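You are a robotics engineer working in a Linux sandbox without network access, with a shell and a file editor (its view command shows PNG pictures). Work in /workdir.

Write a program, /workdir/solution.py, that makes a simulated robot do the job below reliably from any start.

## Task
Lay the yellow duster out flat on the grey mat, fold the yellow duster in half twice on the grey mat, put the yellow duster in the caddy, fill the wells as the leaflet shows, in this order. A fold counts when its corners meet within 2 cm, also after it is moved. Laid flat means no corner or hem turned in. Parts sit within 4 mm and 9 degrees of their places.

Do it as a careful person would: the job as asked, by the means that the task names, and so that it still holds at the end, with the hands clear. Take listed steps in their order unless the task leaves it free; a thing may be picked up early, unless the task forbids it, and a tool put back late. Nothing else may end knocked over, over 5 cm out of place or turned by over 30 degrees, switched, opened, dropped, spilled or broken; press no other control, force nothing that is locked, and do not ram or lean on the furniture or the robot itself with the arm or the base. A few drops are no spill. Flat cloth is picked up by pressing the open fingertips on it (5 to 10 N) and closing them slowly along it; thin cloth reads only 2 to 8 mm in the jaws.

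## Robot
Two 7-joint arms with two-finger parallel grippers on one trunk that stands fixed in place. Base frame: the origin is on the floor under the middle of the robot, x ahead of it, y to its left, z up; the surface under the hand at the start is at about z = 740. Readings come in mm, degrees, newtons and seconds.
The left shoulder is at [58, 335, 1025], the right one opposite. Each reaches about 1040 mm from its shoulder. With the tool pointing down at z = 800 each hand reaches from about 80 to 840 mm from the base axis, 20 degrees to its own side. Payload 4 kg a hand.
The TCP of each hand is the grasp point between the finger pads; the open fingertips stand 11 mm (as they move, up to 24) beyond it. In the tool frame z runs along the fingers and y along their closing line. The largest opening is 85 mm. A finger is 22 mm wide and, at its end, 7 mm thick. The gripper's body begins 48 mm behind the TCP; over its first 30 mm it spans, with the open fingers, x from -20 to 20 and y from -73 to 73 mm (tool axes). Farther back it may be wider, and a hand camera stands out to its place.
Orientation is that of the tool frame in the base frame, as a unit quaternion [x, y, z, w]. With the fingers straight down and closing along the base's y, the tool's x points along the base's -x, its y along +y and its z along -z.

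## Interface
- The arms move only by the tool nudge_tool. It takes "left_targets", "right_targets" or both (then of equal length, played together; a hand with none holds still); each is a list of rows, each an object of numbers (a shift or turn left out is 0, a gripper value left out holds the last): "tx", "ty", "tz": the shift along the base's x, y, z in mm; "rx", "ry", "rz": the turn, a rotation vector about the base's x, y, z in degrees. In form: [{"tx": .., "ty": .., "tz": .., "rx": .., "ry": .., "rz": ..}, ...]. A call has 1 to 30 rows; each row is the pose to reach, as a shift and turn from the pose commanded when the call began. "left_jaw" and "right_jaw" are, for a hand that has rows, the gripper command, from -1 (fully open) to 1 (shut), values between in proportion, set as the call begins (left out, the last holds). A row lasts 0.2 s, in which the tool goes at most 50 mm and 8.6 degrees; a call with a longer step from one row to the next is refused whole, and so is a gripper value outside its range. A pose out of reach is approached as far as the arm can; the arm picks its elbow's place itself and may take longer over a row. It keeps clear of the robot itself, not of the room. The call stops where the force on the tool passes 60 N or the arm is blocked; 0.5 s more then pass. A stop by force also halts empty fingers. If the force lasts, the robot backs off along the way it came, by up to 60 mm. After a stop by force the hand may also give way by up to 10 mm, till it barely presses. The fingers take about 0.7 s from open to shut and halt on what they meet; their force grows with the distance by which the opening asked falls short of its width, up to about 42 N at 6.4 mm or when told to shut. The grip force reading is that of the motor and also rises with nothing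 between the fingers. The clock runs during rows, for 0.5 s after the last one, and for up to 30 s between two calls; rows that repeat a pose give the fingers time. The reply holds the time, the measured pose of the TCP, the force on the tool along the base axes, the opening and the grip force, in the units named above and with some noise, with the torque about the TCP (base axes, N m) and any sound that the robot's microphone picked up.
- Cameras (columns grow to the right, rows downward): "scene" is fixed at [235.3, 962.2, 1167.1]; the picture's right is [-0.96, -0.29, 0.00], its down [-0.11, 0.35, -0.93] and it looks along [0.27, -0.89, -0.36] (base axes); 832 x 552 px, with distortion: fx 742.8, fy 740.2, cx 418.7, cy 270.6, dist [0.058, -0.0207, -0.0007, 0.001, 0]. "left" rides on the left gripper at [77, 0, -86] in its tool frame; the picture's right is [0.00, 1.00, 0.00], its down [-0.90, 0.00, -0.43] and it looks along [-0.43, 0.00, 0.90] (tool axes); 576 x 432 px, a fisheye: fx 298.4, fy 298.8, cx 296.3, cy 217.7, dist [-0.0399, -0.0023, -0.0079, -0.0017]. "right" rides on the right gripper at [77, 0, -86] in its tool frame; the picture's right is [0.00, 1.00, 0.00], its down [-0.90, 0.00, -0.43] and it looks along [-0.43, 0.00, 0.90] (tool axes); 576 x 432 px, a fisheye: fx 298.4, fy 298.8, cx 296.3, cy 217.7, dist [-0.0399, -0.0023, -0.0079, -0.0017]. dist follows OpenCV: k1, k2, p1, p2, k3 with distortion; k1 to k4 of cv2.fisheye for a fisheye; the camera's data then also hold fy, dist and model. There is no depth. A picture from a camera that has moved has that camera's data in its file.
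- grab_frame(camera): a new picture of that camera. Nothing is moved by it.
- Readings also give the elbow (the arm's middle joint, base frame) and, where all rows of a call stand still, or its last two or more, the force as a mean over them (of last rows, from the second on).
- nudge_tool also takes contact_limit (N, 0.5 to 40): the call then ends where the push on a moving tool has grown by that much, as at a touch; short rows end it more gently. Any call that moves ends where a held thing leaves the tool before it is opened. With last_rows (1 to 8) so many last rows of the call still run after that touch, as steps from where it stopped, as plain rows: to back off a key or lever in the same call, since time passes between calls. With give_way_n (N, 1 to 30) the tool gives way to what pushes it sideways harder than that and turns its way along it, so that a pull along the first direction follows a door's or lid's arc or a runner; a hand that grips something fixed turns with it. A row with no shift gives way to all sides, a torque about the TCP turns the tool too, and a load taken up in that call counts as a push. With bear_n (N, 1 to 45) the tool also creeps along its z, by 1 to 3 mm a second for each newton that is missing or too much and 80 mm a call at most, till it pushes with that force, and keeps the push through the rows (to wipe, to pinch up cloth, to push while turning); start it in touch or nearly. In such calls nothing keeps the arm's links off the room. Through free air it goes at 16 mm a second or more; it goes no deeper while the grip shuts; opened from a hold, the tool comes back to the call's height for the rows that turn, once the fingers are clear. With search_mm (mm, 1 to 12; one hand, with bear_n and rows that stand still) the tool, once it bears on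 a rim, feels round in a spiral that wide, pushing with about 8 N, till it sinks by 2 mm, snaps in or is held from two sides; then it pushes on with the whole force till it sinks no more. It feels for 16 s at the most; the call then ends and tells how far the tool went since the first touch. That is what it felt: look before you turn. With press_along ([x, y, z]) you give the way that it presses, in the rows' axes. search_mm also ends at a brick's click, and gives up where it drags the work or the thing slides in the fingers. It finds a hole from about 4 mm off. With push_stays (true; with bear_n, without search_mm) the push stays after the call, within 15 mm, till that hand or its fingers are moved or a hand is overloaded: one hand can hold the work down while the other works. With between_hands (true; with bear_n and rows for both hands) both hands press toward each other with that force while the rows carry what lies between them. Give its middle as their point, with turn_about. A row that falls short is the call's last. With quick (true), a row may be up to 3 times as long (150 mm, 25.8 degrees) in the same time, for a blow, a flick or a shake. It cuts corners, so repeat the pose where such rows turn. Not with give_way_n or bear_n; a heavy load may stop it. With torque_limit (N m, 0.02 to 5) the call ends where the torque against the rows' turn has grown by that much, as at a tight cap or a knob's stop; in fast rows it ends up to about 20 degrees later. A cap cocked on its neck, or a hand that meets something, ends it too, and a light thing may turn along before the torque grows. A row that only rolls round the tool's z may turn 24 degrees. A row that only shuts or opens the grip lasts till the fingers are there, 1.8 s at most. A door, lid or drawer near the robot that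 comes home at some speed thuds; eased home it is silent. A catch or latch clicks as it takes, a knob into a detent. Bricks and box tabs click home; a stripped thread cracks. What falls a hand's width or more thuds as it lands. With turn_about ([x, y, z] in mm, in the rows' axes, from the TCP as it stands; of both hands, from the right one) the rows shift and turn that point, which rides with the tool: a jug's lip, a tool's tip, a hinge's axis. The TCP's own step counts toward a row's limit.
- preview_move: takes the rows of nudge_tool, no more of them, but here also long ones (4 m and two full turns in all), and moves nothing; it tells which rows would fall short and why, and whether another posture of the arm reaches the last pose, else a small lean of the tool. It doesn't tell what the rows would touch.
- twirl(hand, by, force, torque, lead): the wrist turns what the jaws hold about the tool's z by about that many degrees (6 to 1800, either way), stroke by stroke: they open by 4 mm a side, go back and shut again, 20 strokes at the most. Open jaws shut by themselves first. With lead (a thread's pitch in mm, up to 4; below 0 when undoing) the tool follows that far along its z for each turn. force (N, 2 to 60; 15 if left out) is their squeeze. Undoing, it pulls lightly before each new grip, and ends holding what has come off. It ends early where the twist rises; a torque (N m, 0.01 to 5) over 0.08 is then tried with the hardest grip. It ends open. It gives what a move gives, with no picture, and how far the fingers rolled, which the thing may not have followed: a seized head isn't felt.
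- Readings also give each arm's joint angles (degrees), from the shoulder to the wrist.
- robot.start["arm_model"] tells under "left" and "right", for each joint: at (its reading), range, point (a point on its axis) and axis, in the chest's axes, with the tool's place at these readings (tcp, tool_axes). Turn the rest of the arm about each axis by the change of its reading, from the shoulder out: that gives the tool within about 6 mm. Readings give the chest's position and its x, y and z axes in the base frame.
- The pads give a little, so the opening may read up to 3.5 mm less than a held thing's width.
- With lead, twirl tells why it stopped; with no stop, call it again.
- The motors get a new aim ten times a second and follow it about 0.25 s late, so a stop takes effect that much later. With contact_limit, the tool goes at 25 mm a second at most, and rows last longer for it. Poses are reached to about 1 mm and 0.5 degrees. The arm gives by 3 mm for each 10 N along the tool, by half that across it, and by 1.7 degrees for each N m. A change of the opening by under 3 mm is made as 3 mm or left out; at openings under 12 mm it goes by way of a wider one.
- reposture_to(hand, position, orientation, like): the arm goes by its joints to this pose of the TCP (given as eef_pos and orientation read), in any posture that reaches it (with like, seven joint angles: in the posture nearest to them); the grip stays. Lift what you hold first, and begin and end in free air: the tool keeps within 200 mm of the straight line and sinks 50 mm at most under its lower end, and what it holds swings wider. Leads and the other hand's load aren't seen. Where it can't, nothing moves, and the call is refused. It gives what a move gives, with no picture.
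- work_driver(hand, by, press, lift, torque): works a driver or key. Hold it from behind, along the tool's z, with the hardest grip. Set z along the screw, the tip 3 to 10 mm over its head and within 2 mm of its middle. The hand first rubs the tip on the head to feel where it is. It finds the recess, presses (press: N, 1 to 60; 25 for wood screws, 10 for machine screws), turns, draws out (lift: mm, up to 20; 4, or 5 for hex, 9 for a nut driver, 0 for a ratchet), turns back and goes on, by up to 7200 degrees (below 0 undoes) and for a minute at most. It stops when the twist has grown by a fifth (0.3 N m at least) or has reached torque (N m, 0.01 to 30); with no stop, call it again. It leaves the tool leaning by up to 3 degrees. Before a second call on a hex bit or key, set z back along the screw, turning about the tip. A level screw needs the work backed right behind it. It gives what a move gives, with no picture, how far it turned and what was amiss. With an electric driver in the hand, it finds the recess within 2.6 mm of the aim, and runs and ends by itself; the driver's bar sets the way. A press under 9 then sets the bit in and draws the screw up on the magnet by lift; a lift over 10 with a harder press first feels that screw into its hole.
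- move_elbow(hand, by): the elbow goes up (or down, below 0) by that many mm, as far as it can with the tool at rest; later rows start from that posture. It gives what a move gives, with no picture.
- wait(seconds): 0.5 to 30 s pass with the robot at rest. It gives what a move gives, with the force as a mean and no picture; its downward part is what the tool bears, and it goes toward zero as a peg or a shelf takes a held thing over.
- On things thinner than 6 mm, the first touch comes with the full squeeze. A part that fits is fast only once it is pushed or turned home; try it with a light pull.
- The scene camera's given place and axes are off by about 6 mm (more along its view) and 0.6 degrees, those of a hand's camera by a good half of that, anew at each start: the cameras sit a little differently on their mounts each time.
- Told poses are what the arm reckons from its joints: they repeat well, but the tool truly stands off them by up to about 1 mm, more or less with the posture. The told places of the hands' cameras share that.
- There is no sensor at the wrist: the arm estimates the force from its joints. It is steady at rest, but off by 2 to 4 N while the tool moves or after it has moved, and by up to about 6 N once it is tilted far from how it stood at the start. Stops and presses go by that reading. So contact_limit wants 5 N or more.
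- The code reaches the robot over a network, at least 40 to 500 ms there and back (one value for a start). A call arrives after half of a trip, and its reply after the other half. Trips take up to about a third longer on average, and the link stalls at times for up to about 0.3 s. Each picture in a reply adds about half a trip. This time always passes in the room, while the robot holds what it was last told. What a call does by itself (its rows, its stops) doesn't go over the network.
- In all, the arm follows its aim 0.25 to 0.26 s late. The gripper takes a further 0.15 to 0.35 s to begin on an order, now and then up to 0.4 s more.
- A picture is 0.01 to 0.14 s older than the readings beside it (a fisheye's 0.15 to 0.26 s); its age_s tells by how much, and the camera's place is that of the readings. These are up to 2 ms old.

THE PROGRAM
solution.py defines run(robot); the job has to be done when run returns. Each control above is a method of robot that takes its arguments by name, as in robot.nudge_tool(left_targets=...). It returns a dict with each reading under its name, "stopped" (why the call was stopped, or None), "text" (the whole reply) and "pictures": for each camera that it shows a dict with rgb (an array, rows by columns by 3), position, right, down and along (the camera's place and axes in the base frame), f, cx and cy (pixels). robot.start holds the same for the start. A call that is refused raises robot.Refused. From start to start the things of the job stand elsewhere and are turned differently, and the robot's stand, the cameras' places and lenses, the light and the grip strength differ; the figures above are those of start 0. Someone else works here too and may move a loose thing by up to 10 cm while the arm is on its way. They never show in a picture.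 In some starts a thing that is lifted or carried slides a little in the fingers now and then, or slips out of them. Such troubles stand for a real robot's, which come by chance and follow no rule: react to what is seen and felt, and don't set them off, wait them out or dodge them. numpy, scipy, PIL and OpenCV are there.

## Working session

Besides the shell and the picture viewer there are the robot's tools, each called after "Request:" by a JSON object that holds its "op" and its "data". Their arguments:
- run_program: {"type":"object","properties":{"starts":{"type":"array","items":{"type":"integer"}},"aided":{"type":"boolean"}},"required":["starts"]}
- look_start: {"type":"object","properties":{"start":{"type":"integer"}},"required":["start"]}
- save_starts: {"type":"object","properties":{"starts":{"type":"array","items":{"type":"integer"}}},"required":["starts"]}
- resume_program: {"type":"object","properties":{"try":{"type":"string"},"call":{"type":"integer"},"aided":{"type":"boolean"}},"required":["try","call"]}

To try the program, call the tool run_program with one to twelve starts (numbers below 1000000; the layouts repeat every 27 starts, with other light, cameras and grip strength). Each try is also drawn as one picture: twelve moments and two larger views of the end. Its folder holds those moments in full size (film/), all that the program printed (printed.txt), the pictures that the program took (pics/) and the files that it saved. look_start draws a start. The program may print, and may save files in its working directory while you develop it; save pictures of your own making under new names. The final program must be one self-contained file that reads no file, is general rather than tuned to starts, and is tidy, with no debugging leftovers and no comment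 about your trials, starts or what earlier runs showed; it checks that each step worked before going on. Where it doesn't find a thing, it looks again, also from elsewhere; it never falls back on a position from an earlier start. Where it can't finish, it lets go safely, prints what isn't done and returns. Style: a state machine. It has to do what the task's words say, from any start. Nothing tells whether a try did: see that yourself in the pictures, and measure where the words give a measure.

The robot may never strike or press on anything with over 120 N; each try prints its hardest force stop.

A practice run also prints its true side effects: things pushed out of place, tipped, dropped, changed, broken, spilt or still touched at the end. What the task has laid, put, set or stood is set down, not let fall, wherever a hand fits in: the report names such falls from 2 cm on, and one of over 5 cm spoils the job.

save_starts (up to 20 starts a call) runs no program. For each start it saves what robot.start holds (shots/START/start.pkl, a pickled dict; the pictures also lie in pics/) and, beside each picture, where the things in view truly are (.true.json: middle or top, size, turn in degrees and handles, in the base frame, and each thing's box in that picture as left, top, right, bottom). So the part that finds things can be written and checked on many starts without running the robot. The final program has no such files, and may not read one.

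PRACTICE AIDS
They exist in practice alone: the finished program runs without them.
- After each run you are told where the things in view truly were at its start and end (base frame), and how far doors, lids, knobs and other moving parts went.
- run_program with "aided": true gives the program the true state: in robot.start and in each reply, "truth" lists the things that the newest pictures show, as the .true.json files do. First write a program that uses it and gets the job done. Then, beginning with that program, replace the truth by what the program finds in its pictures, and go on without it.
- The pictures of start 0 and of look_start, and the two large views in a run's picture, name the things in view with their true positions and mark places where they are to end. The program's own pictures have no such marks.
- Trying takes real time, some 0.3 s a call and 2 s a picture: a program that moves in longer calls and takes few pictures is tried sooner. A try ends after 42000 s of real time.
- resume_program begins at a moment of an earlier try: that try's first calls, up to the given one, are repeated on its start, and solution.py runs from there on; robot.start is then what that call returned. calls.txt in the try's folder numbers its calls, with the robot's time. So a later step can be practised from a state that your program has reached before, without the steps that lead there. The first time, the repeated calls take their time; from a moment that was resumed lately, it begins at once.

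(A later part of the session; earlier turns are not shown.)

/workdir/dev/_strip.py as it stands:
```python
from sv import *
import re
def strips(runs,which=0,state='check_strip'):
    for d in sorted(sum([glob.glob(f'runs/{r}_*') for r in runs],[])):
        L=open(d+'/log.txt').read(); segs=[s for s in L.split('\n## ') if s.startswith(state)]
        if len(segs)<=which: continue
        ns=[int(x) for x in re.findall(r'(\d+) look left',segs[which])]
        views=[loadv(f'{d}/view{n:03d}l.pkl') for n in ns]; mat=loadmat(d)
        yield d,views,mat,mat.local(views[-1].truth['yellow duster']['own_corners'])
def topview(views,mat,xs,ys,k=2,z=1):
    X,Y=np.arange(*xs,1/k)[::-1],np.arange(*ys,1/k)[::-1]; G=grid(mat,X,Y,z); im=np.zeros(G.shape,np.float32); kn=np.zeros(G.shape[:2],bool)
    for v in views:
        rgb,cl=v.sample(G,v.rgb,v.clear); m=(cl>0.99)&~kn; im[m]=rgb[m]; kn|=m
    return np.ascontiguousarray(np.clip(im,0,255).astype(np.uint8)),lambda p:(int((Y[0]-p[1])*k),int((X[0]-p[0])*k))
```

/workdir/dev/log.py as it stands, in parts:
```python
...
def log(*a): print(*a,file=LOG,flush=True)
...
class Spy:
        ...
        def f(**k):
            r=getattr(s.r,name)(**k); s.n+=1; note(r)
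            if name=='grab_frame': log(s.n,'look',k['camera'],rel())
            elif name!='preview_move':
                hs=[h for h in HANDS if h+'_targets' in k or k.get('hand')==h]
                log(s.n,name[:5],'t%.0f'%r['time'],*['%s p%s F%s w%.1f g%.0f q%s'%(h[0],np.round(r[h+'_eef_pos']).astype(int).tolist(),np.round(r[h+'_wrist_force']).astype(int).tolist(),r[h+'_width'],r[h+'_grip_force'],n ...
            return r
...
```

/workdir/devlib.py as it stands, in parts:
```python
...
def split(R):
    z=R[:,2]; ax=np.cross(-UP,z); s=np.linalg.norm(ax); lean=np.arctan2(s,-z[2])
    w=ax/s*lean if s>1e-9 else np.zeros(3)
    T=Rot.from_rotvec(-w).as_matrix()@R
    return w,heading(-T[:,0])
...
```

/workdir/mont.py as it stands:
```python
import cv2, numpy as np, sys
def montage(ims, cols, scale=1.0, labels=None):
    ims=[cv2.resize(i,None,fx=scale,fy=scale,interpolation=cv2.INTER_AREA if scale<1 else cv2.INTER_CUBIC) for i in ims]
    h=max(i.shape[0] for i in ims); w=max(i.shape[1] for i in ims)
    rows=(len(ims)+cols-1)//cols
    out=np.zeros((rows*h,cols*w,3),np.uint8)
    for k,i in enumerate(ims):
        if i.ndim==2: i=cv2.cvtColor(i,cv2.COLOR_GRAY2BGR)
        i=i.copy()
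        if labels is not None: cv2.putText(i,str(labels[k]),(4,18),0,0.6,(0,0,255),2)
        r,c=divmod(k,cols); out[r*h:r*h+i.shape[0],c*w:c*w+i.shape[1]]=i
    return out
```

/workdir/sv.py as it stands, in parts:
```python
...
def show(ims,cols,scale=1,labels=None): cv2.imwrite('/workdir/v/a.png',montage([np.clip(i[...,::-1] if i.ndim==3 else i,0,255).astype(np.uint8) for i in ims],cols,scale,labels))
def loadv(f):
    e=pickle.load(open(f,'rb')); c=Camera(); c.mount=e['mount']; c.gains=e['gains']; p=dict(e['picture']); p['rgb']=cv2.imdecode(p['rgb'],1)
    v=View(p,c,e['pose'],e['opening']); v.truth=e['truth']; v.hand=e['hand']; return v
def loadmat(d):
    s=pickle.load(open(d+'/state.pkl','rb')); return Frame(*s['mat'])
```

View /workdir/v/a.png

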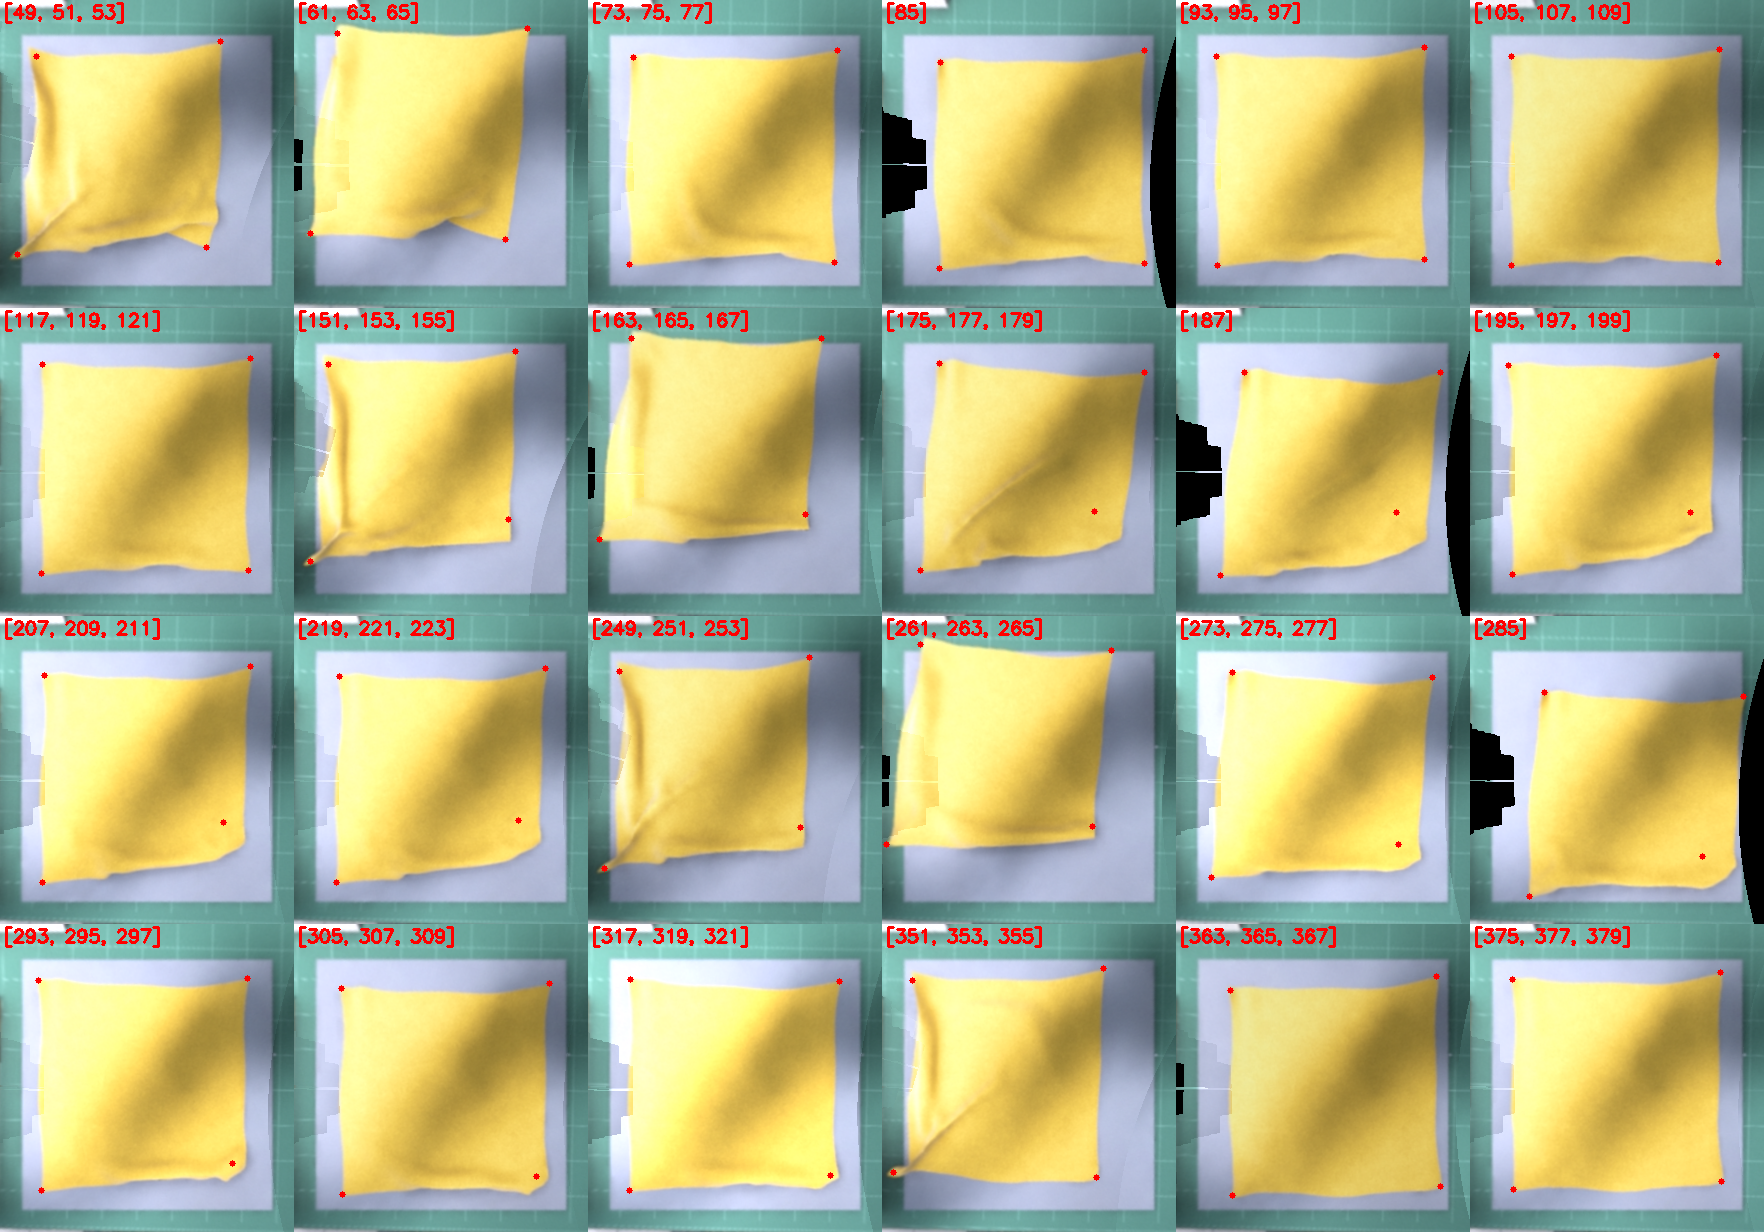

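```bash
cd /workdir; grep -A26 "^## fold_twice" runs/121_start724/log.txt | cut -c1-200; ls runs/121_start724/film | head -20; grep -A22 "^## fold_twice" runs/121_start712/log.txt | cut -c1-120; for f in runs/11[0-9]_start*/log.txt runs/121*/log.txt; do grep -A30 "^## fold_twice" $f | grep -m1 "^#> grip" ; done | awk '{print int($3)}' | sort -n | uniq -c
```

```text
## fold_twice 119 [[-18, -155, 1], [-9, 144, 5], [-10, 148, 1], [-14, -141, 2]] top 12 open 0.52
120 nudge t229 l p[489, 20, 884] F[-1, 2, 2] w49.6 g0 q[43, 38, 12, 83, -9, 59, -32]  
121 nudge t233 r p[567, -229, 811] F[0, 0, 0] w0.0 g17 q[2, 44, -15, 90, 14, 48, 48]  
122 nudge t234 r p[566, -229, 772] F[1, 1, -1] w0.0 g16 q[3, 48, -14, 91, 15, 43, 47]  
123 nudge t236 r p[566, -229, 770] F[-1, 1, 8] w0.0 g16 q[3, 48, -14, 91, 15, 43, 47]  
124 nudge t237 r p[566, -229, 770] F[-1, 1, 7] w0.0 g16 q[3, 48, -14, 91, 15, 43, 47]  
125 nudge t238 l p[489, 0, 767] F[-1, 1, 1] w49.6 g0 q[42, 49, 9, 88, -12, 43, -31]  
126 nudge t239 l p[489, -1, 766] F[-4, 2, 8] w50.4 g2 q[42, 49, 9, 87, -12, 43, -31]  
127 nudge t242 l p[490, -3, 767] F[-2, 4, 7] w42.0 g2 q[42, 49, 9, 88, -12, 43, -31]  
128 nudge t243 l p[491, -4, 768] F[-2, 7, 8] w33.6 g4 q[42, 49, 9, 87, -12, 43, -31]  
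129 nudge t244 l p[491, -9, 768] F[0, 6, 6] w26.8 g2 q[42, 49, 8, 87, -12, 43, -31]  
130 nudge t246 l p[491, -12, 769] F[0, 7, 7] w19.9 g2 q[42, 49, 8, 87, -13, 43, -31]  
131 nudge t247 l p[491, -14, 769] F[-2, 7, 8] w12.4 g5 q[41, 49, 8, 87, -13, 42, -31]  
132 nudge t249 l p[492, -20, 769] F[0, 4, 7] w11.2 g20 q[41, 49, 7, 86, -13, 42, -31]  
133 nudge t250 l p[491, -23, 769] F[1, 1, 1] w10.8 g19 q[41, 49, 7, 86, -14, 42, -31]  
134 nudge t251 l p[490, -23, 771] F[1, 1, 0] w10.8 g19 q[41, 49, 7, 86, -14, 42, -31]  
#> grip 10.8
135 nudge t252 r p[566, -229, 796] F[1, 1, -1] w0.0 g16 q[2, 45, -14, 90, 14, 46, 47]  
136 nudge t254 r p[617, -473, 994] F[1, 0, 0] w0.0 g16 q[-20, 40, -12, 60, 8, 81, 63]  
137 nudge t261 l p[502, -218, 820] F[-2, 1, 0] w10.8 g19 q[53, 69, 11, 30, -11, 81, -51]  
138 nudge t262 l p[504, -234, 798] F[0, 1, 0] w10.8 g19 q[54, 71, 11, 28, -11, 79, -52]  
139 nudge t264 l p[504, -237, 798] F[0, 2, 0] w43.6 g0 q[53, 69, 10, 33, -12, 75, -51]  
140 nudge t266 l p[507, -289, 798] F[-1, 1, 1] w43.6 g0 q[53, 72, 8, 28, -14, 71, -51]  
141 nudge t269 l p[507, -288, 908] F[1, 1, 0] w43.6 g0 q[52, 64, 6, 26, -15, 77, -52]  
## smooth_packet 141 [[-16, -159, 1], [-31, -133, 33], [-11, 25, 4], [-14, -141, 1]] top 33 open 0.30
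142 nudge t270 r p[533, -418, 984] F[0, 2, 0] w0.0 g17 q[-20, 27, -14, 84, 6, 70, 59]  
143 nudge t274 l p[489, -154, 1024] F[0, 0, 1] w3.6 g0 q[46, 42, -5, 50, 4, 78, 40]  
00_0s.png
01_23s.png
02_49s.png
03_66s.png
04_86s.png
05_105s.png
06_135s.png
07_158s.png
08_190s.png
09_225s.png
10_280s.png
11_315s.png
## fold_twice 117 [[-3, -163, 1], [1, 139, 3], [1, 145, 1], [-2, -149, 1]] top 13 open 0.53
118 nudge t225 l p[405, 74, 885] F[1, 1, 1] w49.6 g0 q[42, 27, 8, 104, -5, 49, -35]  
119 nudge t229 r p[483, -176, 811] F[2, 0, 0] w0.0 g35 q[17, 37, -3, 104, 3, 40, 48]  
120 nudge t230 r p[484, -177, 773] F[1, -1, 1] w0.0 g35 q[18, 41, -3, 105, 3, 34, 47]  
121 nudge t232 r p[484, -177, 770] F[-1, -1, 5] w0.0 g34 q[18, 41, -3, 105, 3, 34, 47]  
122 nudge t232 r p[484, -177, 770] F[-2, -2, 7] w0.0 g34 q[18, 41, -3, 105, 3, 34, 47]  
123 nudge t234 l p[406, 56, 767] F[-1, 1, 0] w49.6 g0 q[40, 40, 4, 109, -9, 30, -32]  
124 nudge t235 l p[406, 54, 766] F[-2, 2, 8] w50.1 g2 q[40, 40, 4, 109, -9, 30, -32]  
125 nudge t237 l p[407, 57, 768] F[-2, 9, 5] w36.7 g8 q[40, 40, 5, 108, -9, 31, -32]  
126 nudge t238 l p[407, 52, 768] F[1, 2, 0] w42.0 g1 q[40, 40, 4, 108, -10, 30, -32] stopped in row 1 (left hand): the h
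127 nudge t240 l p[408, 50, 768] F[0, 6, 7] w26.0 g2 q[40, 40, 4, 108, -10, 30, -32]  
128 nudge t246 l p[408, 47, 769] F[0, 6, 7] w16.5 g1 q[40, 40, 4, 108, -10, 30, -32]  
129 nudge t247 l p[408, 43, 769] F[1, 5, 7] w12.3 g4 q[40, 40, 4, 108, -10, 30, -32]  
130 nudge t248 l p[409, 38, 769] F[1, 6, 8] w9.2 g41 q[40, 40, 3, 108, -11, 30, -32]  
131 nudge t249 l p[408, 36, 770] F[1, 3, 2] w9.2 g41 q[40, 40, 3, 108, -11, 30, -32]  
132 nudge t250 l p[408, 37, 772] F[0, 2, 0] w8.7 g40 q[40, 40, 3, 108, -10, 30, -32]  
#> grip 8.7
133 nudge t252 r p[483, -178, 796] F[2, -1, 1] w0.0 g34 q[17, 38, -4, 104, 3, 37, 47]  
134 nudge t254 r p[516, -416, 994] F[2, -1, 0] w0.0 g35 q[-9, 24, 2, 86, 0, 70, 64]  
135 nudge t261 l p[419, -169, 820] F[-1, 1, 1] w8.7 g40 q[60, 58, 10, 55, -4, 74, -56]  
136 nudge t262 l p[421, -186, 797] F[-2, 2, -2] w8.7 g40 q[61, 64, 10, 45, -4, 79, -57]  
137 nudge t264 l p[421, -191, 798] F[-1, 2, -2] w44.0 g0 q[61, 65, 10, 43, -4, 80, -57]  
138 nudge t266 l p[423, -245, 798] F[-1, 2, -1] w44.0 g0 q[61, 72, 10, 27, -6, 87, -60]  
      2 0
      1 1
      7 2
     30 3
      8 4
      1 6
      2 8
      1 10
```

```bash
cd /workdir; cat src/b_robot.py
```

```text
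# ---------------------------------------------------------------- gripper and cameras

CAMERA_AT = np.array([77.0, 0.0, -86.0])
CAMERA_AXES = turn([0, -25.5, 0]) @ turn([0, 0, 90])
CLEAR_SIGHT = np.array([-0.26, 0.0, 0.966])
TABLE_TINT = np.array([-0.41, -0.05])


def tip_length(opening):
    """How far the fingertips stand beyond the TCP."""
    return np.interp(opening, [0, 25, 35, 45, 60, 85], [24.2, 24, 23.1, 22, 18.8, 11])


def tips_on(point, tool, opening):
    """The pose that has the fingertips' lowest edge at the point."""
    return point - tool[:, 2] * tip_length(opening) + tool[:, 0] * np.clip(8 * tool[2, 0], -1, 1) * 11, tool


def tips_at(point, tool, opening=0.0):
    """The pose that has the middle between the fingertips at the point."""
    return point - tool[:, 2] * tip_length(opening), tool


def finger_boxes(opening):
    """The fingers, their links and the palm as boxes in the tool frame: lowest and highest corner."""
    pad, tip = opening / 2, tip_length(opening)
    side = np.array([[[-11, pad, tip - 9], [11, pad + 7, tip]],
                     [[-11, pad, tip - 37], [11, pad + 14, tip - 9]],
                     [[-20, min(pad, 22), -48], [20, pad + 13, tip - 36]],
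                     [[-14, pad, -48], [14, min(pad + 36, 73), tip - 36]],
                     [[-14, pad, -48], [14, min(pad + 54, 73), tip - 54]]])
    return np.concatenate([side, side * [1, -1, 1], [[[-20, -73, -92], [20, 73, -48]]]])


class Camera:
    """What has been learnt about a hand's camera: its mount error and its colour cast."""

    def __init__(self):
        self.mount, self.gains = np.zeros(6), np.ones(3, np.float32)

    def balance(self, views):
        """Set the gains so that the table, the greenest wide thing in view, gets its proper tint."""
        tints = np.concatenate([view.tint[view.clear & (view.rgb[..., 1] > 60)][::7] for view in views])
        green = np.array([np.percentile(tints[:, 0], 6), TABLE_TINT[1]])
        for radius in (0.2, 0.12, 0.08, 0.08):
            green = np.median(tints[norm(tints - green) < radius], axis=0)
        self.gains[::2] *= np.exp(TABLE_TINT - green)
        for view in views:
            view.develop()


class View:
    """A picture of a hand's camera, with the pose and the opening of that hand."""

    def __init__(self, picture, camera, pose, opening):
        self.raw, self.camera, self.opening = picture["rgb"], camera, opening
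        self.focal = np.array([picture["f"], picture["fy"]])
        self.centre = np.array([picture["cx"], picture["cy"]])
        self.dist = np.array(picture["dist"], float)
        u, _, vt = np.linalg.svd(np.array([picture[k] for k in ("right", "down", "along")]).T + pose[1] @ CAMERA_AXES / 2)
        self.told_place, self.told_axes = (picture["position"] + pose[0] + pose[1] @ CAMERA_AT) / 2, u @ vt
        tool = self.told_axes @ CAMERA_AXES.T
        self.pose = self.told_place - tool @ CAMERA_AT, tool
        self.develop()

    def develop(self):
        """Balanced colours, their tint (logs of red and blue over green) and the pixels clear of the hand."""
        self.rgb = (np.float32(self.raw) + 8) * self.camera.gains - 8
        logs = np.log(cv2.GaussianBlur(self.rgb, (0, 0), 0.8) + 8)
        self.tint = logs[..., ::2] - logs[..., 1:2]
        hidden = np.full(self.rgb.shape[:2], 1, np.uint8)
        cv2.circle(hidden, tuple(int(v) for v in self.centre), int(self.focal[0] * 0.97), 0, -1)
        for box in finger_boxes(self.opening):
            corners = self.pose[0] + np.array(list(itertools.product(*box.T))) @ self.pose[1].T
            cv2.fillConvexPoly(hidden, cv2.convexHull(np.int32(self.project(corners))), 1)
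        hidden[:2] = hidden[-2:] = 1
        self.clear = cv2.dilate(hidden, np.ones((7, 7), np.uint8)) == 0

    def placed(self, mount=None):
        mount = self.camera.mount if mount is None else mount
        return self.told_place + self.told_axes @ mount[:3], self.told_axes @ turn(mount[3:])

    def bent(self, angle):
        k, a2 = self.dist, angle * angle
        return angle * (1 + a2 * (k[0] + a2 * (k[1] + a2 * (k[2] + a2 * k[3]))))

    def project(self, points):
        place, axes = self.placed()
        q = (np.asarray(points, float) - place) @ axes
        radius = np.hypot(q[..., 0], q[..., 1]) + 1e-9
        angle = np.arctan2(radius, q[..., 2])
        spread = np.where(angle < 1.25, self.bent(angle), angle) / radius
        return q[..., :2] * spread[..., None] * self.focal + self.centre

    def rays(self, pixels, mount=None):
        q = (np.asarray(pixels, float) - self.centre) / self.focal
        radius = norm(q) + 1e-9
        angle = radius.copy()
        for _ in range(6):
            angle += radius - self.bent(angle)
        place, axes = self.placed(mount)
        rays = np.concatenate([q * (np.sin(angle) / radius)[..., None], np.cos(angle)[..., None]], -1)
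        return place, rays @ axes.T

    def ground(self, pixels, z, mount=None):
        """Where the pixels' rays meet the level z."""
        place, rays = self.rays(pixels, mount)
        return place + rays * ((z - place[2]) / np.minimum(rays[..., 2], -1e-3))[..., None]

    def sample(self, points, *images):
        """For each image its values at the pixels of the points; zero outside the picture."""
        pixels = np.float32(self.project(points))
        grid = pixels.reshape(len(pixels), -1, 2)
        return [cv2.remap(np.float32(image), grid, None, cv2.INTER_LINEAR).reshape(pixels.shape[:-1] + image.shape[2:])
                for image in images]


# ---------------------------------------------------------------- arms

TRAVEL_Z, VAULT_Z = TABLE_Z + 140, TABLE_Z + 230


class Arm:
    """Closed-form joint angles of an arm, to judge reach and to choose a posture."""

    def __init__(self, start, hand):
        model = start["arm_model"][hand]
        points, axes = np.array(model["point"], float), unit(model["axis"])
        tcp, self.tool = np.array(model["tcp"], float), np.array(model["tool_axes"], float).T
        for i in range(6, -1, -1):
            back = turn(-axes[i] * model["at"][i])
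            points[i:], tcp = (points[i:] - points[i]) @ back.T + points[i], back @ (tcp - points[i]) + points[i]
            axes[i:], self.tool = axes[i:] @ back.T, back @ self.tool
        self.signs, self.ranges = np.sign(axes.sum(1)), np.array(model["range"], float)
        self.shoulder = points[1] + start["chest position"]
        self.upper, self.fore, self.hand = np.diff([*points[1::2, 2], tcp[2]])

    def reach(self, pose):
        """From the shoulder to the wrist."""
        return pose[0] - self.hand * pose[1][:, 2] - self.shoulder

    def limbs(self, pose):
        """The upper arm, the forearm and the hand as vectors, with the elbow up."""
        reach = self.reach(pose)
        way, span = unit(reach), np.clip(norm(reach), 150, self.upper + self.fore - 0.1)
        along = (self.upper ** 2 + span ** 2 - self.fore ** 2) / (2 * span)
        upper = way * along + unit(UP - way * way[2]) * np.sqrt(self.upper ** 2 - along ** 2)
        return np.array([upper, way * span - upper, pose[1][:, 2] * self.hand])

    def spine(self, pose):
        """Points along the arm's middle, down to the gripper."""
        return self.shoulder + np.cumsum(np.repeat(self.limbs(pose) / 12, 12, axis=0), axis=0)[:-6]

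    def joints(self, pose):
        angles, frame = [], np.eye(3)
        for limb in self.limbs(pose):
            x, y, z = frame.T @ unit(limb)
            swing, bend = np.degrees([np.arctan2(y, x), np.arccos(np.clip(z, -1, 1))])
            if len(angles) == 4 and abs(swing) > 90:
                swing, bend = wrap(swing + 180), -bend
            frame = frame @ turn(UP * swing) @ turn([0, bend, 0])
            angles += [swing, bend]
        return np.array(angles + [heading((frame.T @ pose[1] @ self.tool.T)[:, 0])]) * self.signs

    def slack(self, pose):
        """Degrees left to the nearest limit; a stretched arm counts as one."""
        joints = self.joints(pose)
        return min(np.min(joints - self.ranges[:, 0]), np.min(self.ranges[:, 1] - joints), joints[3] - 20)

    def round_shoulder(self, path):
        """The path, bent outward where the wrist would come too near to the shoulder."""
        reaches = level([self.reach(pose) for pose in path])
        outward = np.maximum(min(*norm(reaches[[0, -1]]), 300) - norm(reaches), 0)
        return [(place + by, tool) for (place, tool), by in zip(path, unit(reaches) * outward[:, None])]

    def wound_yaw(self, pose, joints=None):
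        """The pose's yaw, counted on through whole turns as the wrist has to make them."""
        cut = heading(self.reach(pose))
        if joints is not None:
            angles = np.array(joints) * self.signs
            cut -= angles[6] + angles[4] * np.cos(np.radians(angles[5]))
        return wrap(yaw_and_lean(pose[1])[0], cut)


class Rig:
    """The robot, with its latest readings and moves given as poses."""

    def __init__(self, robot):
        self.robot, self.reading = robot, robot.start
        self.arms = {hand: Arm(robot.start, hand) for hand in HANDS}
        self.cameras = {hand: Camera() for hand in HANDS}

    def call(self, control, **arguments):
        try:
            self.reading = getattr(self.robot, control)(**arguments)
        except self.robot.Refused as refusal:
            raise Setback(f"{control} was refused: {refusal}") from None
        return self.reading["stopped"]

    def pose(self, hand):
        return (np.array(self.reading[hand + "_eef_pos"], float),
                Rotation.from_quat(self.reading[hand + "_orientation"]).as_matrix())

    def opening(self, hand):
        return self.reading[hand + "_width"]

    def squeeze(self, hand):
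        return self.reading[hand + "_grip_force"]

    def force(self, hand):
        return np.array(self.reading[hand + "_wrist_force"], float)

    def view(self, hand, picture):
        return View(picture, self.cameras[hand], self.pose(hand), self.opening(hand))

    def look(self, hand):
        time.sleep(0.4)
        return self.view(hand, self.robot.grab_frame(camera=hand)["pictures"][hand])

    def rows(self, hand, path):
        place, tool = self.pose(hand)
        rows, last = [], np.zeros(3)
        for point, rotation in path:
            spin = rotvec(rotation @ tool.T)
            last = spin - 360 * unit(spin) if norm(spin) > 90 and spin @ last < 0 else spin
            rows.append(dict(zip(("tx", "ty", "tz", "rx", "ry", "rz"), map(float, [*(point - place), *last]))))
        return rows

    def nudge(self, rows, jaws=None, **options):
        options.update({hand + "_targets": rows[hand] for hand in rows})
        options.update({hand + "_jaw": float(np.clip(1 - opening / 42.5, -1, 1)) for hand, opening in (jaws or {}).items()})
        return self.call("nudge_tool", **options)

    def hold(self, hands, jaws=None, rows=1, **options):
        return self.nudge({hand: [{"tz": 0.0}] * rows for hand in hands}, jaws, **options)

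    def paths(self, goals, step, swing, unwind):
        """Poses in small steps through each hand's goals, all hands reaching theirs together."""
        def state(hand, pose, last_yaw):
            yaw, lean = yaw_and_lean(pose[1])
            return np.r_[pose[0], lean, self.arms[hand].wound_yaw(pose) if unwind else wrap(yaw, last_yaw - 180)]

        def poses(hand, way, count):
            straight = [(s[:3], attitude(s[6], s[3:6])) for s in now[hand] + np.outer(np.arange(count + 1) / count, way)]
            return self.arms[hand].round_shoulder(straight) if unwind else straight

        def rows_needed(hand, way):
            path = poses(hand, way, 8)
            return 8 * max(max(norm(b[0] - a[0]) / step, norm(rotvec(b[1] @ a[1].T)) / swing) for a, b in zip(path, path[1:]))

        goals = {hand: goal if isinstance(goal, list) else [goal] for hand, goal in goals.items()}
        now, paths = {}, {hand: [] for hand in goals}
        for hand in goals:
            now[hand] = state(hand, self.pose(hand), 0)
            now[hand][6] = self.arms[hand].wound_yaw(self.pose(hand), self.reading[hand + "_joint angles"])
        for leg in zip(*goals.values()):
            ways = {hand: state(hand, pose, now[hand][6]) - now[hand] for hand, pose in zip(goals, leg)}
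            count = int(max(rows_needed(hand, way) for hand, way in ways.items())) + 1
            for hand, way in ways.items():
                paths[hand] += poses(hand, way, count)[1:]
                now[hand] = now[hand] + way
        return paths

    def miss(self, hand, pose):
        place, tool = self.pose(hand)
        return max(norm(place - pose[0]), 2 * norm(rotvec(tool @ pose[1].T)))

    def move(self, goals, jaws=None, step=40.0, swing=7.5, unwind=False, **options):
        """Move through the goals. Returns why the robot stopped, if it did."""
        paths = self.paths(goals, step, swing, unwind)
        for first in range(0, len(next(iter(paths.values()))), 30):
            parts = {hand: path[first:first + 30] for hand, path in paths.items()}
            stopped = self.nudge({hand: self.rows(hand, part) for hand, part in parts.items()}, jaws, **options)
            if stopped:
                return stopped
            jaws = None
            if "bear_n" not in options and any(self.miss(hand, part[-1]) > 4 for hand, part in parts.items()):
                rest = self.paths({hand: part[-1] for hand, part in parts.items()}, step, swing, False)
                stopped = self.nudge({hand: self.rows(hand, path[:30]) for hand, path in rest.items()}, **options)
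                if stopped or any(self.miss(hand, part[-1]) > 8 for hand, part in parts.items()):
                    return stopped or "out of reach"
        return None

    def shift(self, shifts, **options):
        return self.move({hand: (self.pose(hand)[0] + by, self.pose(hand)[1]) for hand, by in shifts.items()}, **options)

    def repose(self, hand, pose):
        """Go to the pose by the joints, into the posture with the elbow up."""
        return self.call("reposture_to", hand=hand, position=pose[0].tolist(), like=self.arms[hand].joints(pose).tolist(),
                         orientation=Rotation.from_matrix(pose[1]).as_quat().tolist())

    def go(self, goals, **options):
        stopped = self.move(goals, **options)
        if stopped:
            raise Setback(f"a move was stopped: {stopped}")

    def fly(self, goals, jaws=None, height=TRAVEL_Z, near=8):
        """Go through free air, up, across and down, until the hands are that near to the goals."""
        legs = {hand: [at_least(self.pose(hand), height), at_least(goal, height), goal] for hand, goal in goals.items()}
        stopped = self.move(legs, jaws, step=45, swing=8, unwind=True)
        astray = [hand for hand, goal in goals.items() if self.miss(hand, goal) > near]
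        if stopped and astray and "left the tool" not in stopped:
            for hand in astray:
                self.vault(hand, goals[hand])
            stopped = self.move(goals, jaws)
        if stopped and any(self.miss(hand, goal) > near for hand, goal in goals.items()):
            raise Setback(f"a move was stopped: {stopped}")

    def vault(self, hand, goal):
        """Go over the goal by the joints, high above everything."""
        self.move({hand: at_least(self.pose(hand), VAULT_Z)})
        self.repose(hand, self.roomy(hand, [at_least(goal, VAULT_Z - less) for less in (0, 30, 60)], lambda pose: [pose]))

    def room(self, hand, pose, other=None):
        """The arm's slack at the pose. Nearness to the other arm, if its pose is given, counts as a limit."""
        slack = self.arms[hand].slack(pose)
        if other is None:
            return slack
        gap = norm(self.arms[hand].spine(pose)[:, None] - self.arms[OTHER[hand]].spine(other)).min()
        return min(slack, (gap - 100) / 3)

    def roomy(self, hand, choices, poses_of, slack=4.0, other=None):
        """The first choice whose poses leave the arm that much room, else the one that leaves most."""
        def least(choice):
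            return min(self.room(hand, pose, other) for pose in poses_of(choice))

        for choice in choices:
            if least(choice) >= slack:
                return choice
        return max(choices, key=least)

    def viewpoint(self, hand, target, yaw, distance, lean=(0.0, 0.0, 0.0)):
        """A pose in easy reach from which the camera has the target clear of the fingers."""
        outward = unit(level(target - self.arms[hand].shoulder))
        tools = [attitude(yaw + twist, lean + extra * outward) for extra, twist in
                 sorted(itertools.product(range(-20, 50, 5), range(-45, 46, 15)), key=lambda o: 3 * abs(o[0]) + abs(o[1]))]
        poses = [(target - tool @ (distance * CLEAR_SIGHT + CAMERA_AT), tool) for tool in tools]
        return self.roomy(hand, poses, lambda pose: [pose], 15)

    def look_at(self, hand, target, yaw, distance, lean=(0.0, 0.0, 0.0)):
        self.fly({hand: self.viewpoint(hand, target, yaw, distance, lean)}, near=40)
        return self.look(hand)
```

```bash
cd /workdir; cat dev/_lo.py | head -40; cat > dev/_so.py <<'E'
from sv import *
import re
def offsets(runs):
    for d in sorted(sum([glob.glob(f'runs/{r}_*') for r in runs],[])):
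        try: L=open(d+'/log.txt').read()
        except: continue
        for i,seg in enumerate([s for s in L.split('\n## ') if s.startswith('check_strip')]):
            m=re.search(r'#> strip (\S+) (\S+) (\S+)',seg)
            if not m: continue
            C=np.array(eval(re.search(r'\[\[.*?\]\]',seg).group(0)))
            yield d,i,seg,[int(x) for x in m.groups()],C
E
python - <<E
exec(open('dev/_so.py').read())
for d,i,seg,m,C in offsets(['116','121']):
    print(d[5:],i,'left_x %3d %3d'%(m[0],C[1,0]-C[2,0]),' y %3d %3d'%(m[1],C[1,1]-C[2,1]),' right_x %3d %3d'%(m[2],C[0,0]-C[3,0]), ' ry',C[0,1]-C[3,1], ' ***' if abs(m[0]-C[1,0]+C[2,0])>6 or abs(m[1]-C[1,1]+C[2,1])>5 or abs(m[2]-C[0,0]+C[3,0])>6 else '')
E
```

```text
from sv import *
import re,os
def cases(runs):
    out=[]
    for d in sorted(sum([glob.glob(f'runs/{r}_*') for r in runs],[])):
        L=open(d+'/log.txt').read(); mat=loadmat(d)
        for seg in [s for s in L.split('\n## ') if s.startswith('check_strip') and '#> strip' in s]:
            ns=[int(x) for x in re.findall(r'(\d+) look left',seg)]; nr=[int(x) for x in re.findall(r'(\d+) look right',seg)]
            if len(ns)<2 or not nr: continue
            try: views=[loadv(f'{d}/view{n:03d}l.pkl') for n in ns]; r=loadv(f'{d}/view{nr[0]:03d}r.pkl')
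            except FileNotFoundError: continue
            c=mat.local(views[-1].truth['yellow duster']['own_corners'])
            patch=Patch(views[:-1],mat,(-300,300),(-300,300))
            hem=patch.extent(0,-100,100); e=patch.outline[patch.outline[:,0]>hem-45,1]
            ends={h:np.array([hem,np.percentile(e,50+47*SIGN[h]),2.5]) for h in HANDS}
            out.append(dict(d=d,n=ns[-1],nr=nr[0],c=c,ends=ends,outline=patch.outline,mat=(mat.origin,mat.yaw)))
    return out
if __name__=='__main__':
    pickle.dump(cases(['103','107','114','115']),open('dev/strips.pkl','wb'))
116_start486 0 left_x   4   6  y -10  -8  right_x   2   4  ry -16 
116_start486 1 left_x   0   0  y  -4  -2  right_x   2   4  ry -10 
116_start489 0 left_x   2   2  y  -8  -7  right_x   2   2  ry -16 
116_start503 0 left_x   5   6  y  -8  -7  right_x   2   5  ry -14 
116_start503 1 left_x   0   1  y  -6  -5  right_x   2   3  ry -11 
116_start508 0 left_x   4   5  y -13 -10  right_x   6  10  ry -13 
116_start508 1 left_x   0   0  y  -8  -5  right_x   1   3  ry -8 
116_start513 0 left_x   0   2  y  -5  -2  right_x   6   7  ry -6 
116_start513 1 left_x   1   4  y  -9  -4  right_x  -2   0  ry -10 
116_start516 0 left_x   0  -1  y -16 -14  right_x   6   7  ry -15 
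116_start516 1 left_x   0   0  y -10  -8  right_x   0   1  ry -8 
116_start516 2 left_x   0  -1  y  -8  -4  right_x   2   5  ry -4 
116_start530 0 left_x   2   4  y -10  -7  right_x   6   8  ry -12 
116_start530 1 left_x   0   1  y  -7  -5  right_x  -2   0  ry -11 
116_start535 0 left_x   5   6  y -12 -10  right_x   2   2  ry -18 
116_start535 1 left_x   0  -2  y  -7  -5  right_x   1   1  ry -12 
116_start540 0 left_x   0   1  y  -5  -2  right_x   6   5  ry -10 
116_start540 1 left_x   0   1  y  -8  -5  right_x  -2  -3  ry -12 
116_start543 0 left_x   3   4  y -13 -11  right_x   6   5  ry -16 
116_start543 1 left_x   0   1  y  -9  -5  right_x  -2  -2  ry -10 
116_start557 0 left_x   7  10  y -10  -8  right_x   6   4  ry -13 
116_start557 1 left_x   0   1  y  -6  -5  right_x  -4  -3  ry -10 
116_start562 0 left_x   2   3  y  -4  -3  right_x   1   2  ry -11 
121_start702 0 left_x   4   4  y  -4  -4  right_x   6   5  ry -9 
121_start702 1 left_x   0   0  y  -6  -4  right_x  -5  -6  ry -11 
121_start704 0 left_x   2   7  y -15  -9  right_x  -2  16  ry -20  ***
121_start704 1 left_x   4 -28  y   0   7  right_x   6  28  ry 5  ***
121_start704 2 left_x   4 -38  y   0  12  right_x   6  26  ry 7  ***
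121_start704 3 left_x   4 -42  y   0   8  right_x   3  16  ry 5  ***
121_start706 0 left_x  43   3  y  -1  -2  right_x   6   4  ry -11  ***
121_start706 1 left_x   4 -48  y   0  -2  right_x  -5  -5  ry -7  ***
121_start706 2 left_x   4 -53  y   0  -6  right_x   6  -2  ry -9  ***
121_start706 3 left_x   4 -58  y   0 -10  right_x  -8 -12  ry -16  ***
121_start708 0 left_x  10  10  y -13 -12  right_x   6   8  ry -10 
121_start708 1 left_x   0  -2  y  -3  -2  right_x   1   5  ry -1 
121_start710 0 left_x   0  -2  y -11  -8  right_x   3   4  ry -16 
121_start710 1 left_x   0  -1  y  -7  -6  right_x   0   0  ry -14 
121_start712 0 left_x   4   4  y  -5  -5  right_x   6   7  ry -13 
121_start712 1 left_x   0   0  y  -7  -6  right_x  -3  -1  ry -14 
121_start714 0 left_x   4   5  y -10  -7  right_x   2   2  ry -14 
121_start714 1 left_x   0  -2  y  -5  -2  right_x  -1   0  ry -10 
121_start716 0 left_x   2   4  y  -4  -3  right_x   6   3  ry -10 
121_start716 1 left_x   0   2  y  -5  -4  right_x  -4  -5  ry -12 
121_start718 0 left_x   8   9  y -10  -9  right_x   3   4  ry -17 
121_start718 1 left_x   0  -2  y  -5  -3  right_x   0   0  ry -11 
121_start720 0 left_x   0  -1  y  -4   1  right_x   6   4  ry -8 
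121_start720 1 left_x   0   0  y  -7  -3  right_x  -4  -4  ry -12 
121_start722 0 left_x   0   2  y  -3   1  right_x   6   5  ry -9 
121_start722 1 left_x   0   3  y  -7  -3  right_x  -3  -4  ry -13 
121_start724 0 left_x   0   0  y  -3   0  right_x   6   5  ry -10 
121_start724 1 left_x   0   1  y  -7  -4  right_x  -4  -4  ry -14 
```

```bash
cd /workdir; grep -A42 "^## fold_once" runs/121_start704/log.txt | cut -c1-190; python - <<E
from sv import *
exec(open('dev/_strip.py').read())
d='runs/121_start704'; mat=loadmat(d)
fs=[f for f in sorted(glob.glob(d+'/view*.pkl')) if 404<=int(f[-8:-5])<=435]
show([loadv(f).raw for f in fs],4,0.8,[f[-8:] for f in fs])
E
```

```text
## fold_once 379 [[159, -149, 1], [149, 148, 9], [-151, 147, 4], [-139, -150, 1]] top 9 open 1.00
380 nudge t728 l p[542, 24, 816] F[0, 0, -1] w46.0 g0 q[23, 50, -18, 76, 16, 57, 43] r p[558, -241, 817] F[0, -1, 2] w46.4 g0 q[-1, 43, -19, 92, 17, 48, 69]  
381 nudge t730 l p[541, 24, 769] F[0, 0, 1] w46.0 g0 q[23, 54, -17, 78, 18, 50, 42] r p[557, -241, 769] F[0, 0, 1] w46.4 g0 q[0, 48, -17, 93, 19, 42, 68]  
382 nudge t731 l p[542, 24, 767] F[-1, 2, 7] w46.4 g2 q[23, 54, -17, 78, 18, 50, 42] r p[557, -241, 767] F[-1, 0, 7] w46.7 g1 q[0, 48, -17, 93, 19, 42, 68]  
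383 nudge t733 l p[542, 24, 768] F[-2, 2, 9] w39.1 g3 q[23, 54, -17, 78, 18, 50, 42] r p[558, -241, 768] F[0, 0, 7] w39.5 g0 q[0, 48, -17, 94, 19, 42, 68]  
384 nudge t734 l p[541, 23, 768] F[-1, 1, 7] w36.1 g3 q[23, 54, -17, 78, 18, 50, 42] r p[557, -241, 768] F[-1, 0, 6] w35.3 g2 q[-1, 48, -17, 94, 19, 42, 68]  
385 nudge t736 l p[541, 24, 769] F[-3, 0, 7] w30.8 g2 q[23, 53, -17, 79, 18, 50, 42] r p[557, -241, 768] F[-1, 0, 6] w30.4 g2 q[-1, 48, -17, 94, 19, 42, 68]  
386 nudge t737 l p[542, 24, 769] F[-3, 0, 7] w25.5 g2 q[23, 53, -17, 79, 17, 50, 42] r p[558, -241, 769] F[-1, 0, 7] w24.7 g1 q[-1, 48, -17, 93, 19, 42, 68]  
387 nudge t738 l p[542, 24, 769] F[-1, 0, 5] w21.3 g3 q[23, 54, -17, 78, 17, 50, 42] r p[557, -241, 769] F[-2, 0, 7] w21.7 g2 q[-1, 47, -17, 94, 19, 42, 68]  
388 nudge t739 l p[542, 23, 770] F[-1, 0, 7] w16.0 g3 q[23, 53, -17, 79, 17, 50, 42] r p[557, -241, 770] F[-2, 0, 8] w16.0 g2 q[0, 47, -17, 94, 19, 42, 68]  
389 nudge t741 l p[543, 23, 770] F[-2, 0, 6] w11.8 g2 q[23, 54, -17, 78, 18, 50, 42] r p[557, -241, 770] F[-1, 0, 7] w11.8 g1 q[0, 47, -17, 94, 19, 42, 68]  
390 nudge t746 l p[542, 23, 770] F[-1, 0, 7] w2.7 g4 q[23, 53, -17, 79, 18, 50, 42] r p[556, -241, 769] F[-2, 1, 7] w2.3 g7 q[0, 47, -17, 94, 19, 42, 68]  
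391 nudge t748 l p[542, 23, 770] F[1, -1, 3] w1.5 g41 q[23, 54, -17, 78, 17, 51, 42] r p[556, -241, 769] F[0, 0, 1] w2.3 g6 q[0, 47, -17, 94, 19, 42, 68]  
392 nudge t749 l p[542, 24, 770] F[1, -1, 0] w1.5 g41 q[23, 54, -17, 78, 17, 51, 42] r p[557, -241, 773] F[1, 1, 1] w2.3 g6 q[0, 47, -17, 94, 19, 42, 68]  
393 nudge t750 l p[542, 24, 773] F[0, -1, -1] w1.5 g41 q[23, 53, -17, 78, 17, 51, 42]  
394 nudge t752 r p[557, -241, 773] F[1, 1, 0] w4.6 g0 q[-1, 47, -17, 94, 19, 42, 68]  
395 nudge t753 r p[557, -241, 773] F[1, 1, 0] w1.9 g40 q[-1, 47, -17, 94, 19, 42, 68]  
396 nudge t754 l p[542, 24, 798] F[-2, -2, 0] w1.5 g40 q[23, 51, -18, 78, 17, 54, 42] r p[556, -241, 798] F[0, 1, 1] w1.9 g41 q[-1, 44, -18, 93, 18, 45, 68]  
#> lost [] 1.5 1.9
397 nudge t757 l p[622, 27, 946] F[0, -2, 0] w1.5 g41 q[24, 43, -16, 64, 20, 65, 47] r p[629, -240, 945] F[0, 0, 0] w1.9 g41 q[-2, 34, -20, 81, 16, 56, 70]  
398 nudge t758 l p[622, 27, 946] F[1, -2, 0] w1.5 g41 q[23, 43, -17, 64, 20, 65, 47] r p[627, -241, 945] F[0, 1, 1] w1.9 g40 q[-2, 34, -20, 82, 17, 54, 69]  
399 nudge t759 l p[622, 28, 946] F[1, -3, 1] w1.5 g41 q[23, 43, -17, 64, 20, 65, 48] r p[627, -242, 947] F[1, 3, 1] w1.9 g41 q[-2, 34, -20, 82, 17, 55, 69]  
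400 nudge t759 l p[622, 30, 945] F[0, -5, 0] w1.5 g40 q[23, 43, -17, 64, 20, 65, 47] r p[628, -242, 946] F[0, 5, 0] w1.9 g40 q[-3, 34, -20, 82, 16, 55, 70]  
401 nudge t766 l p[422, 26, 778] F[1, -4, 2] w1.5 g40 q[42, 39, -5, 110, 30, 25, 16] r p[426, -249, 777] F[1, 4, 1] w1.9 g41 q[15, 32, 1, 132, 29, 5, 48]  
402 nudge t767 l p[410, 26, 777] F[0, -5, 1] w1.5 g41 q[44, 39, -4, 112, 30, 24, 15] r p[417, -249, 776] F[1, 4, 1] w1.9 g41 q[17, 32, 2, 133, 29, 4, 47]  
403 nudge t768 l p[403, 30, 778] F[0, 0, 1] w21.7 g0 q[44, 38, -5, 112, 30, 25, 14] r p[407, -251, 780] F[1, 0, 1] w22.0 g0 q[17, 31, 2, 134, 29, 4, 47]  
404 nudge t771 l p[370, 25, 848] F[-1, 0, 1] w21.7 g0 q[44, 28, -9, 113, 25, 34, 16] r p[376, -249, 848] F[0, 0, 0] w22.0 g0 q[8, 17, -11, 136, 23, 17, 52]  
## check_strip 404 [[3, -147, 10], [3, 149, 10], [-4, 158, 1], [-13, -127, 4]] top 11 open 0.51
405 nudge t774 r p[472, -402, 984] F[-1, 0, 0] w22.0 g0 q[-16, 19, -8, 96, 2, 66, 59]  
406 nudge t776 l p[470, -113, 1025] F[0, 0, 1] w3.4 g0 q[43, 44, -12, 45, 9, 91, 39]  
407 look left [[3, -147, 10], [3, 149, 10], [-4, 158, 1], [-13, -127, 4]] top 11 open 0.51
408 nudge t778 l p[454, -150, 1026] F[1, -1, 2] w3.4 g0 q[45, 42, -13, 49, 9, 84, 35]  
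409 look left [[3, -147, 10], [3, 149, 10], [-4, 158, 1], [-13, -127, 4]] top 11 open 0.51
410 nudge t780 l p[468, -48, 1026] F[0, 1, 1] w3.4 g0 q[36, 36, -13, 61, 8, 84, 42]  
411 look left [[3, -147, 10], [3, 149, 10], [-4, 158, 1], [-13, -127, 4]] top 11 open 0.51
412 nudge t786 l p[547, 45, 810] F[-1, 1, 1] w0.0 g33 q[14, 63, 5, 59, -38, 84, -44] r p[553, -257, 811] F[-2, 0, 2] w0.0 g33 q[-3, 63, 6, 59, -28, 93, -28]  
413 look left [[3, -147, 10], [3, 149, 10], [-4, 158, 1], [-13, -127, 4]] top 11 open 0.51
414 look right [[3, -147, 10], [3, 149, 10], [-4, 158, 1], [-13, -127, 4]] top 11 open 0.51
#> strip 2 -15 -2
415 nudge t792 l p[482, -7, 812] F[0, 0, 1] w0.0 g33 q[35, 45, -6, 84, 6, 50, 27] r p[487, -223, 810] F[-1, 0, 2] w0.0 g33 q[7, 36, -10, 106, 9, 39, 48]  
416 nudge t793 l p[482, -6, 772] F[0, 0, 1] w0.0 g33 q[35, 49, -6, 86, 6, 45, 27] r p[487, -223, 773] F[0, 0, 1] w0.0 g33 q[8, 41, -9, 107, 10, 33, 47]  
417 nudge t795 l p[482, -6, 769] F[-2, 2, 7] w0.0 g33 q[35, 49, -6, 86, 6, 45, 27] r p[487, -223, 769] F[0, 0, 7] w0.0 g32 q[8, 41, -9, 107, 10, 33, 47]  
418 nudge t796 l p[480, 4, 769] F[0, -3, 6] w0.0 g33 q[34, 48, -6, 88, 6, 43, 27] r p[487, -213, 769] F[0, -4, 6] w0.0 g33 q[10, 41, -8, 107, 10, 32, 45]  
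```

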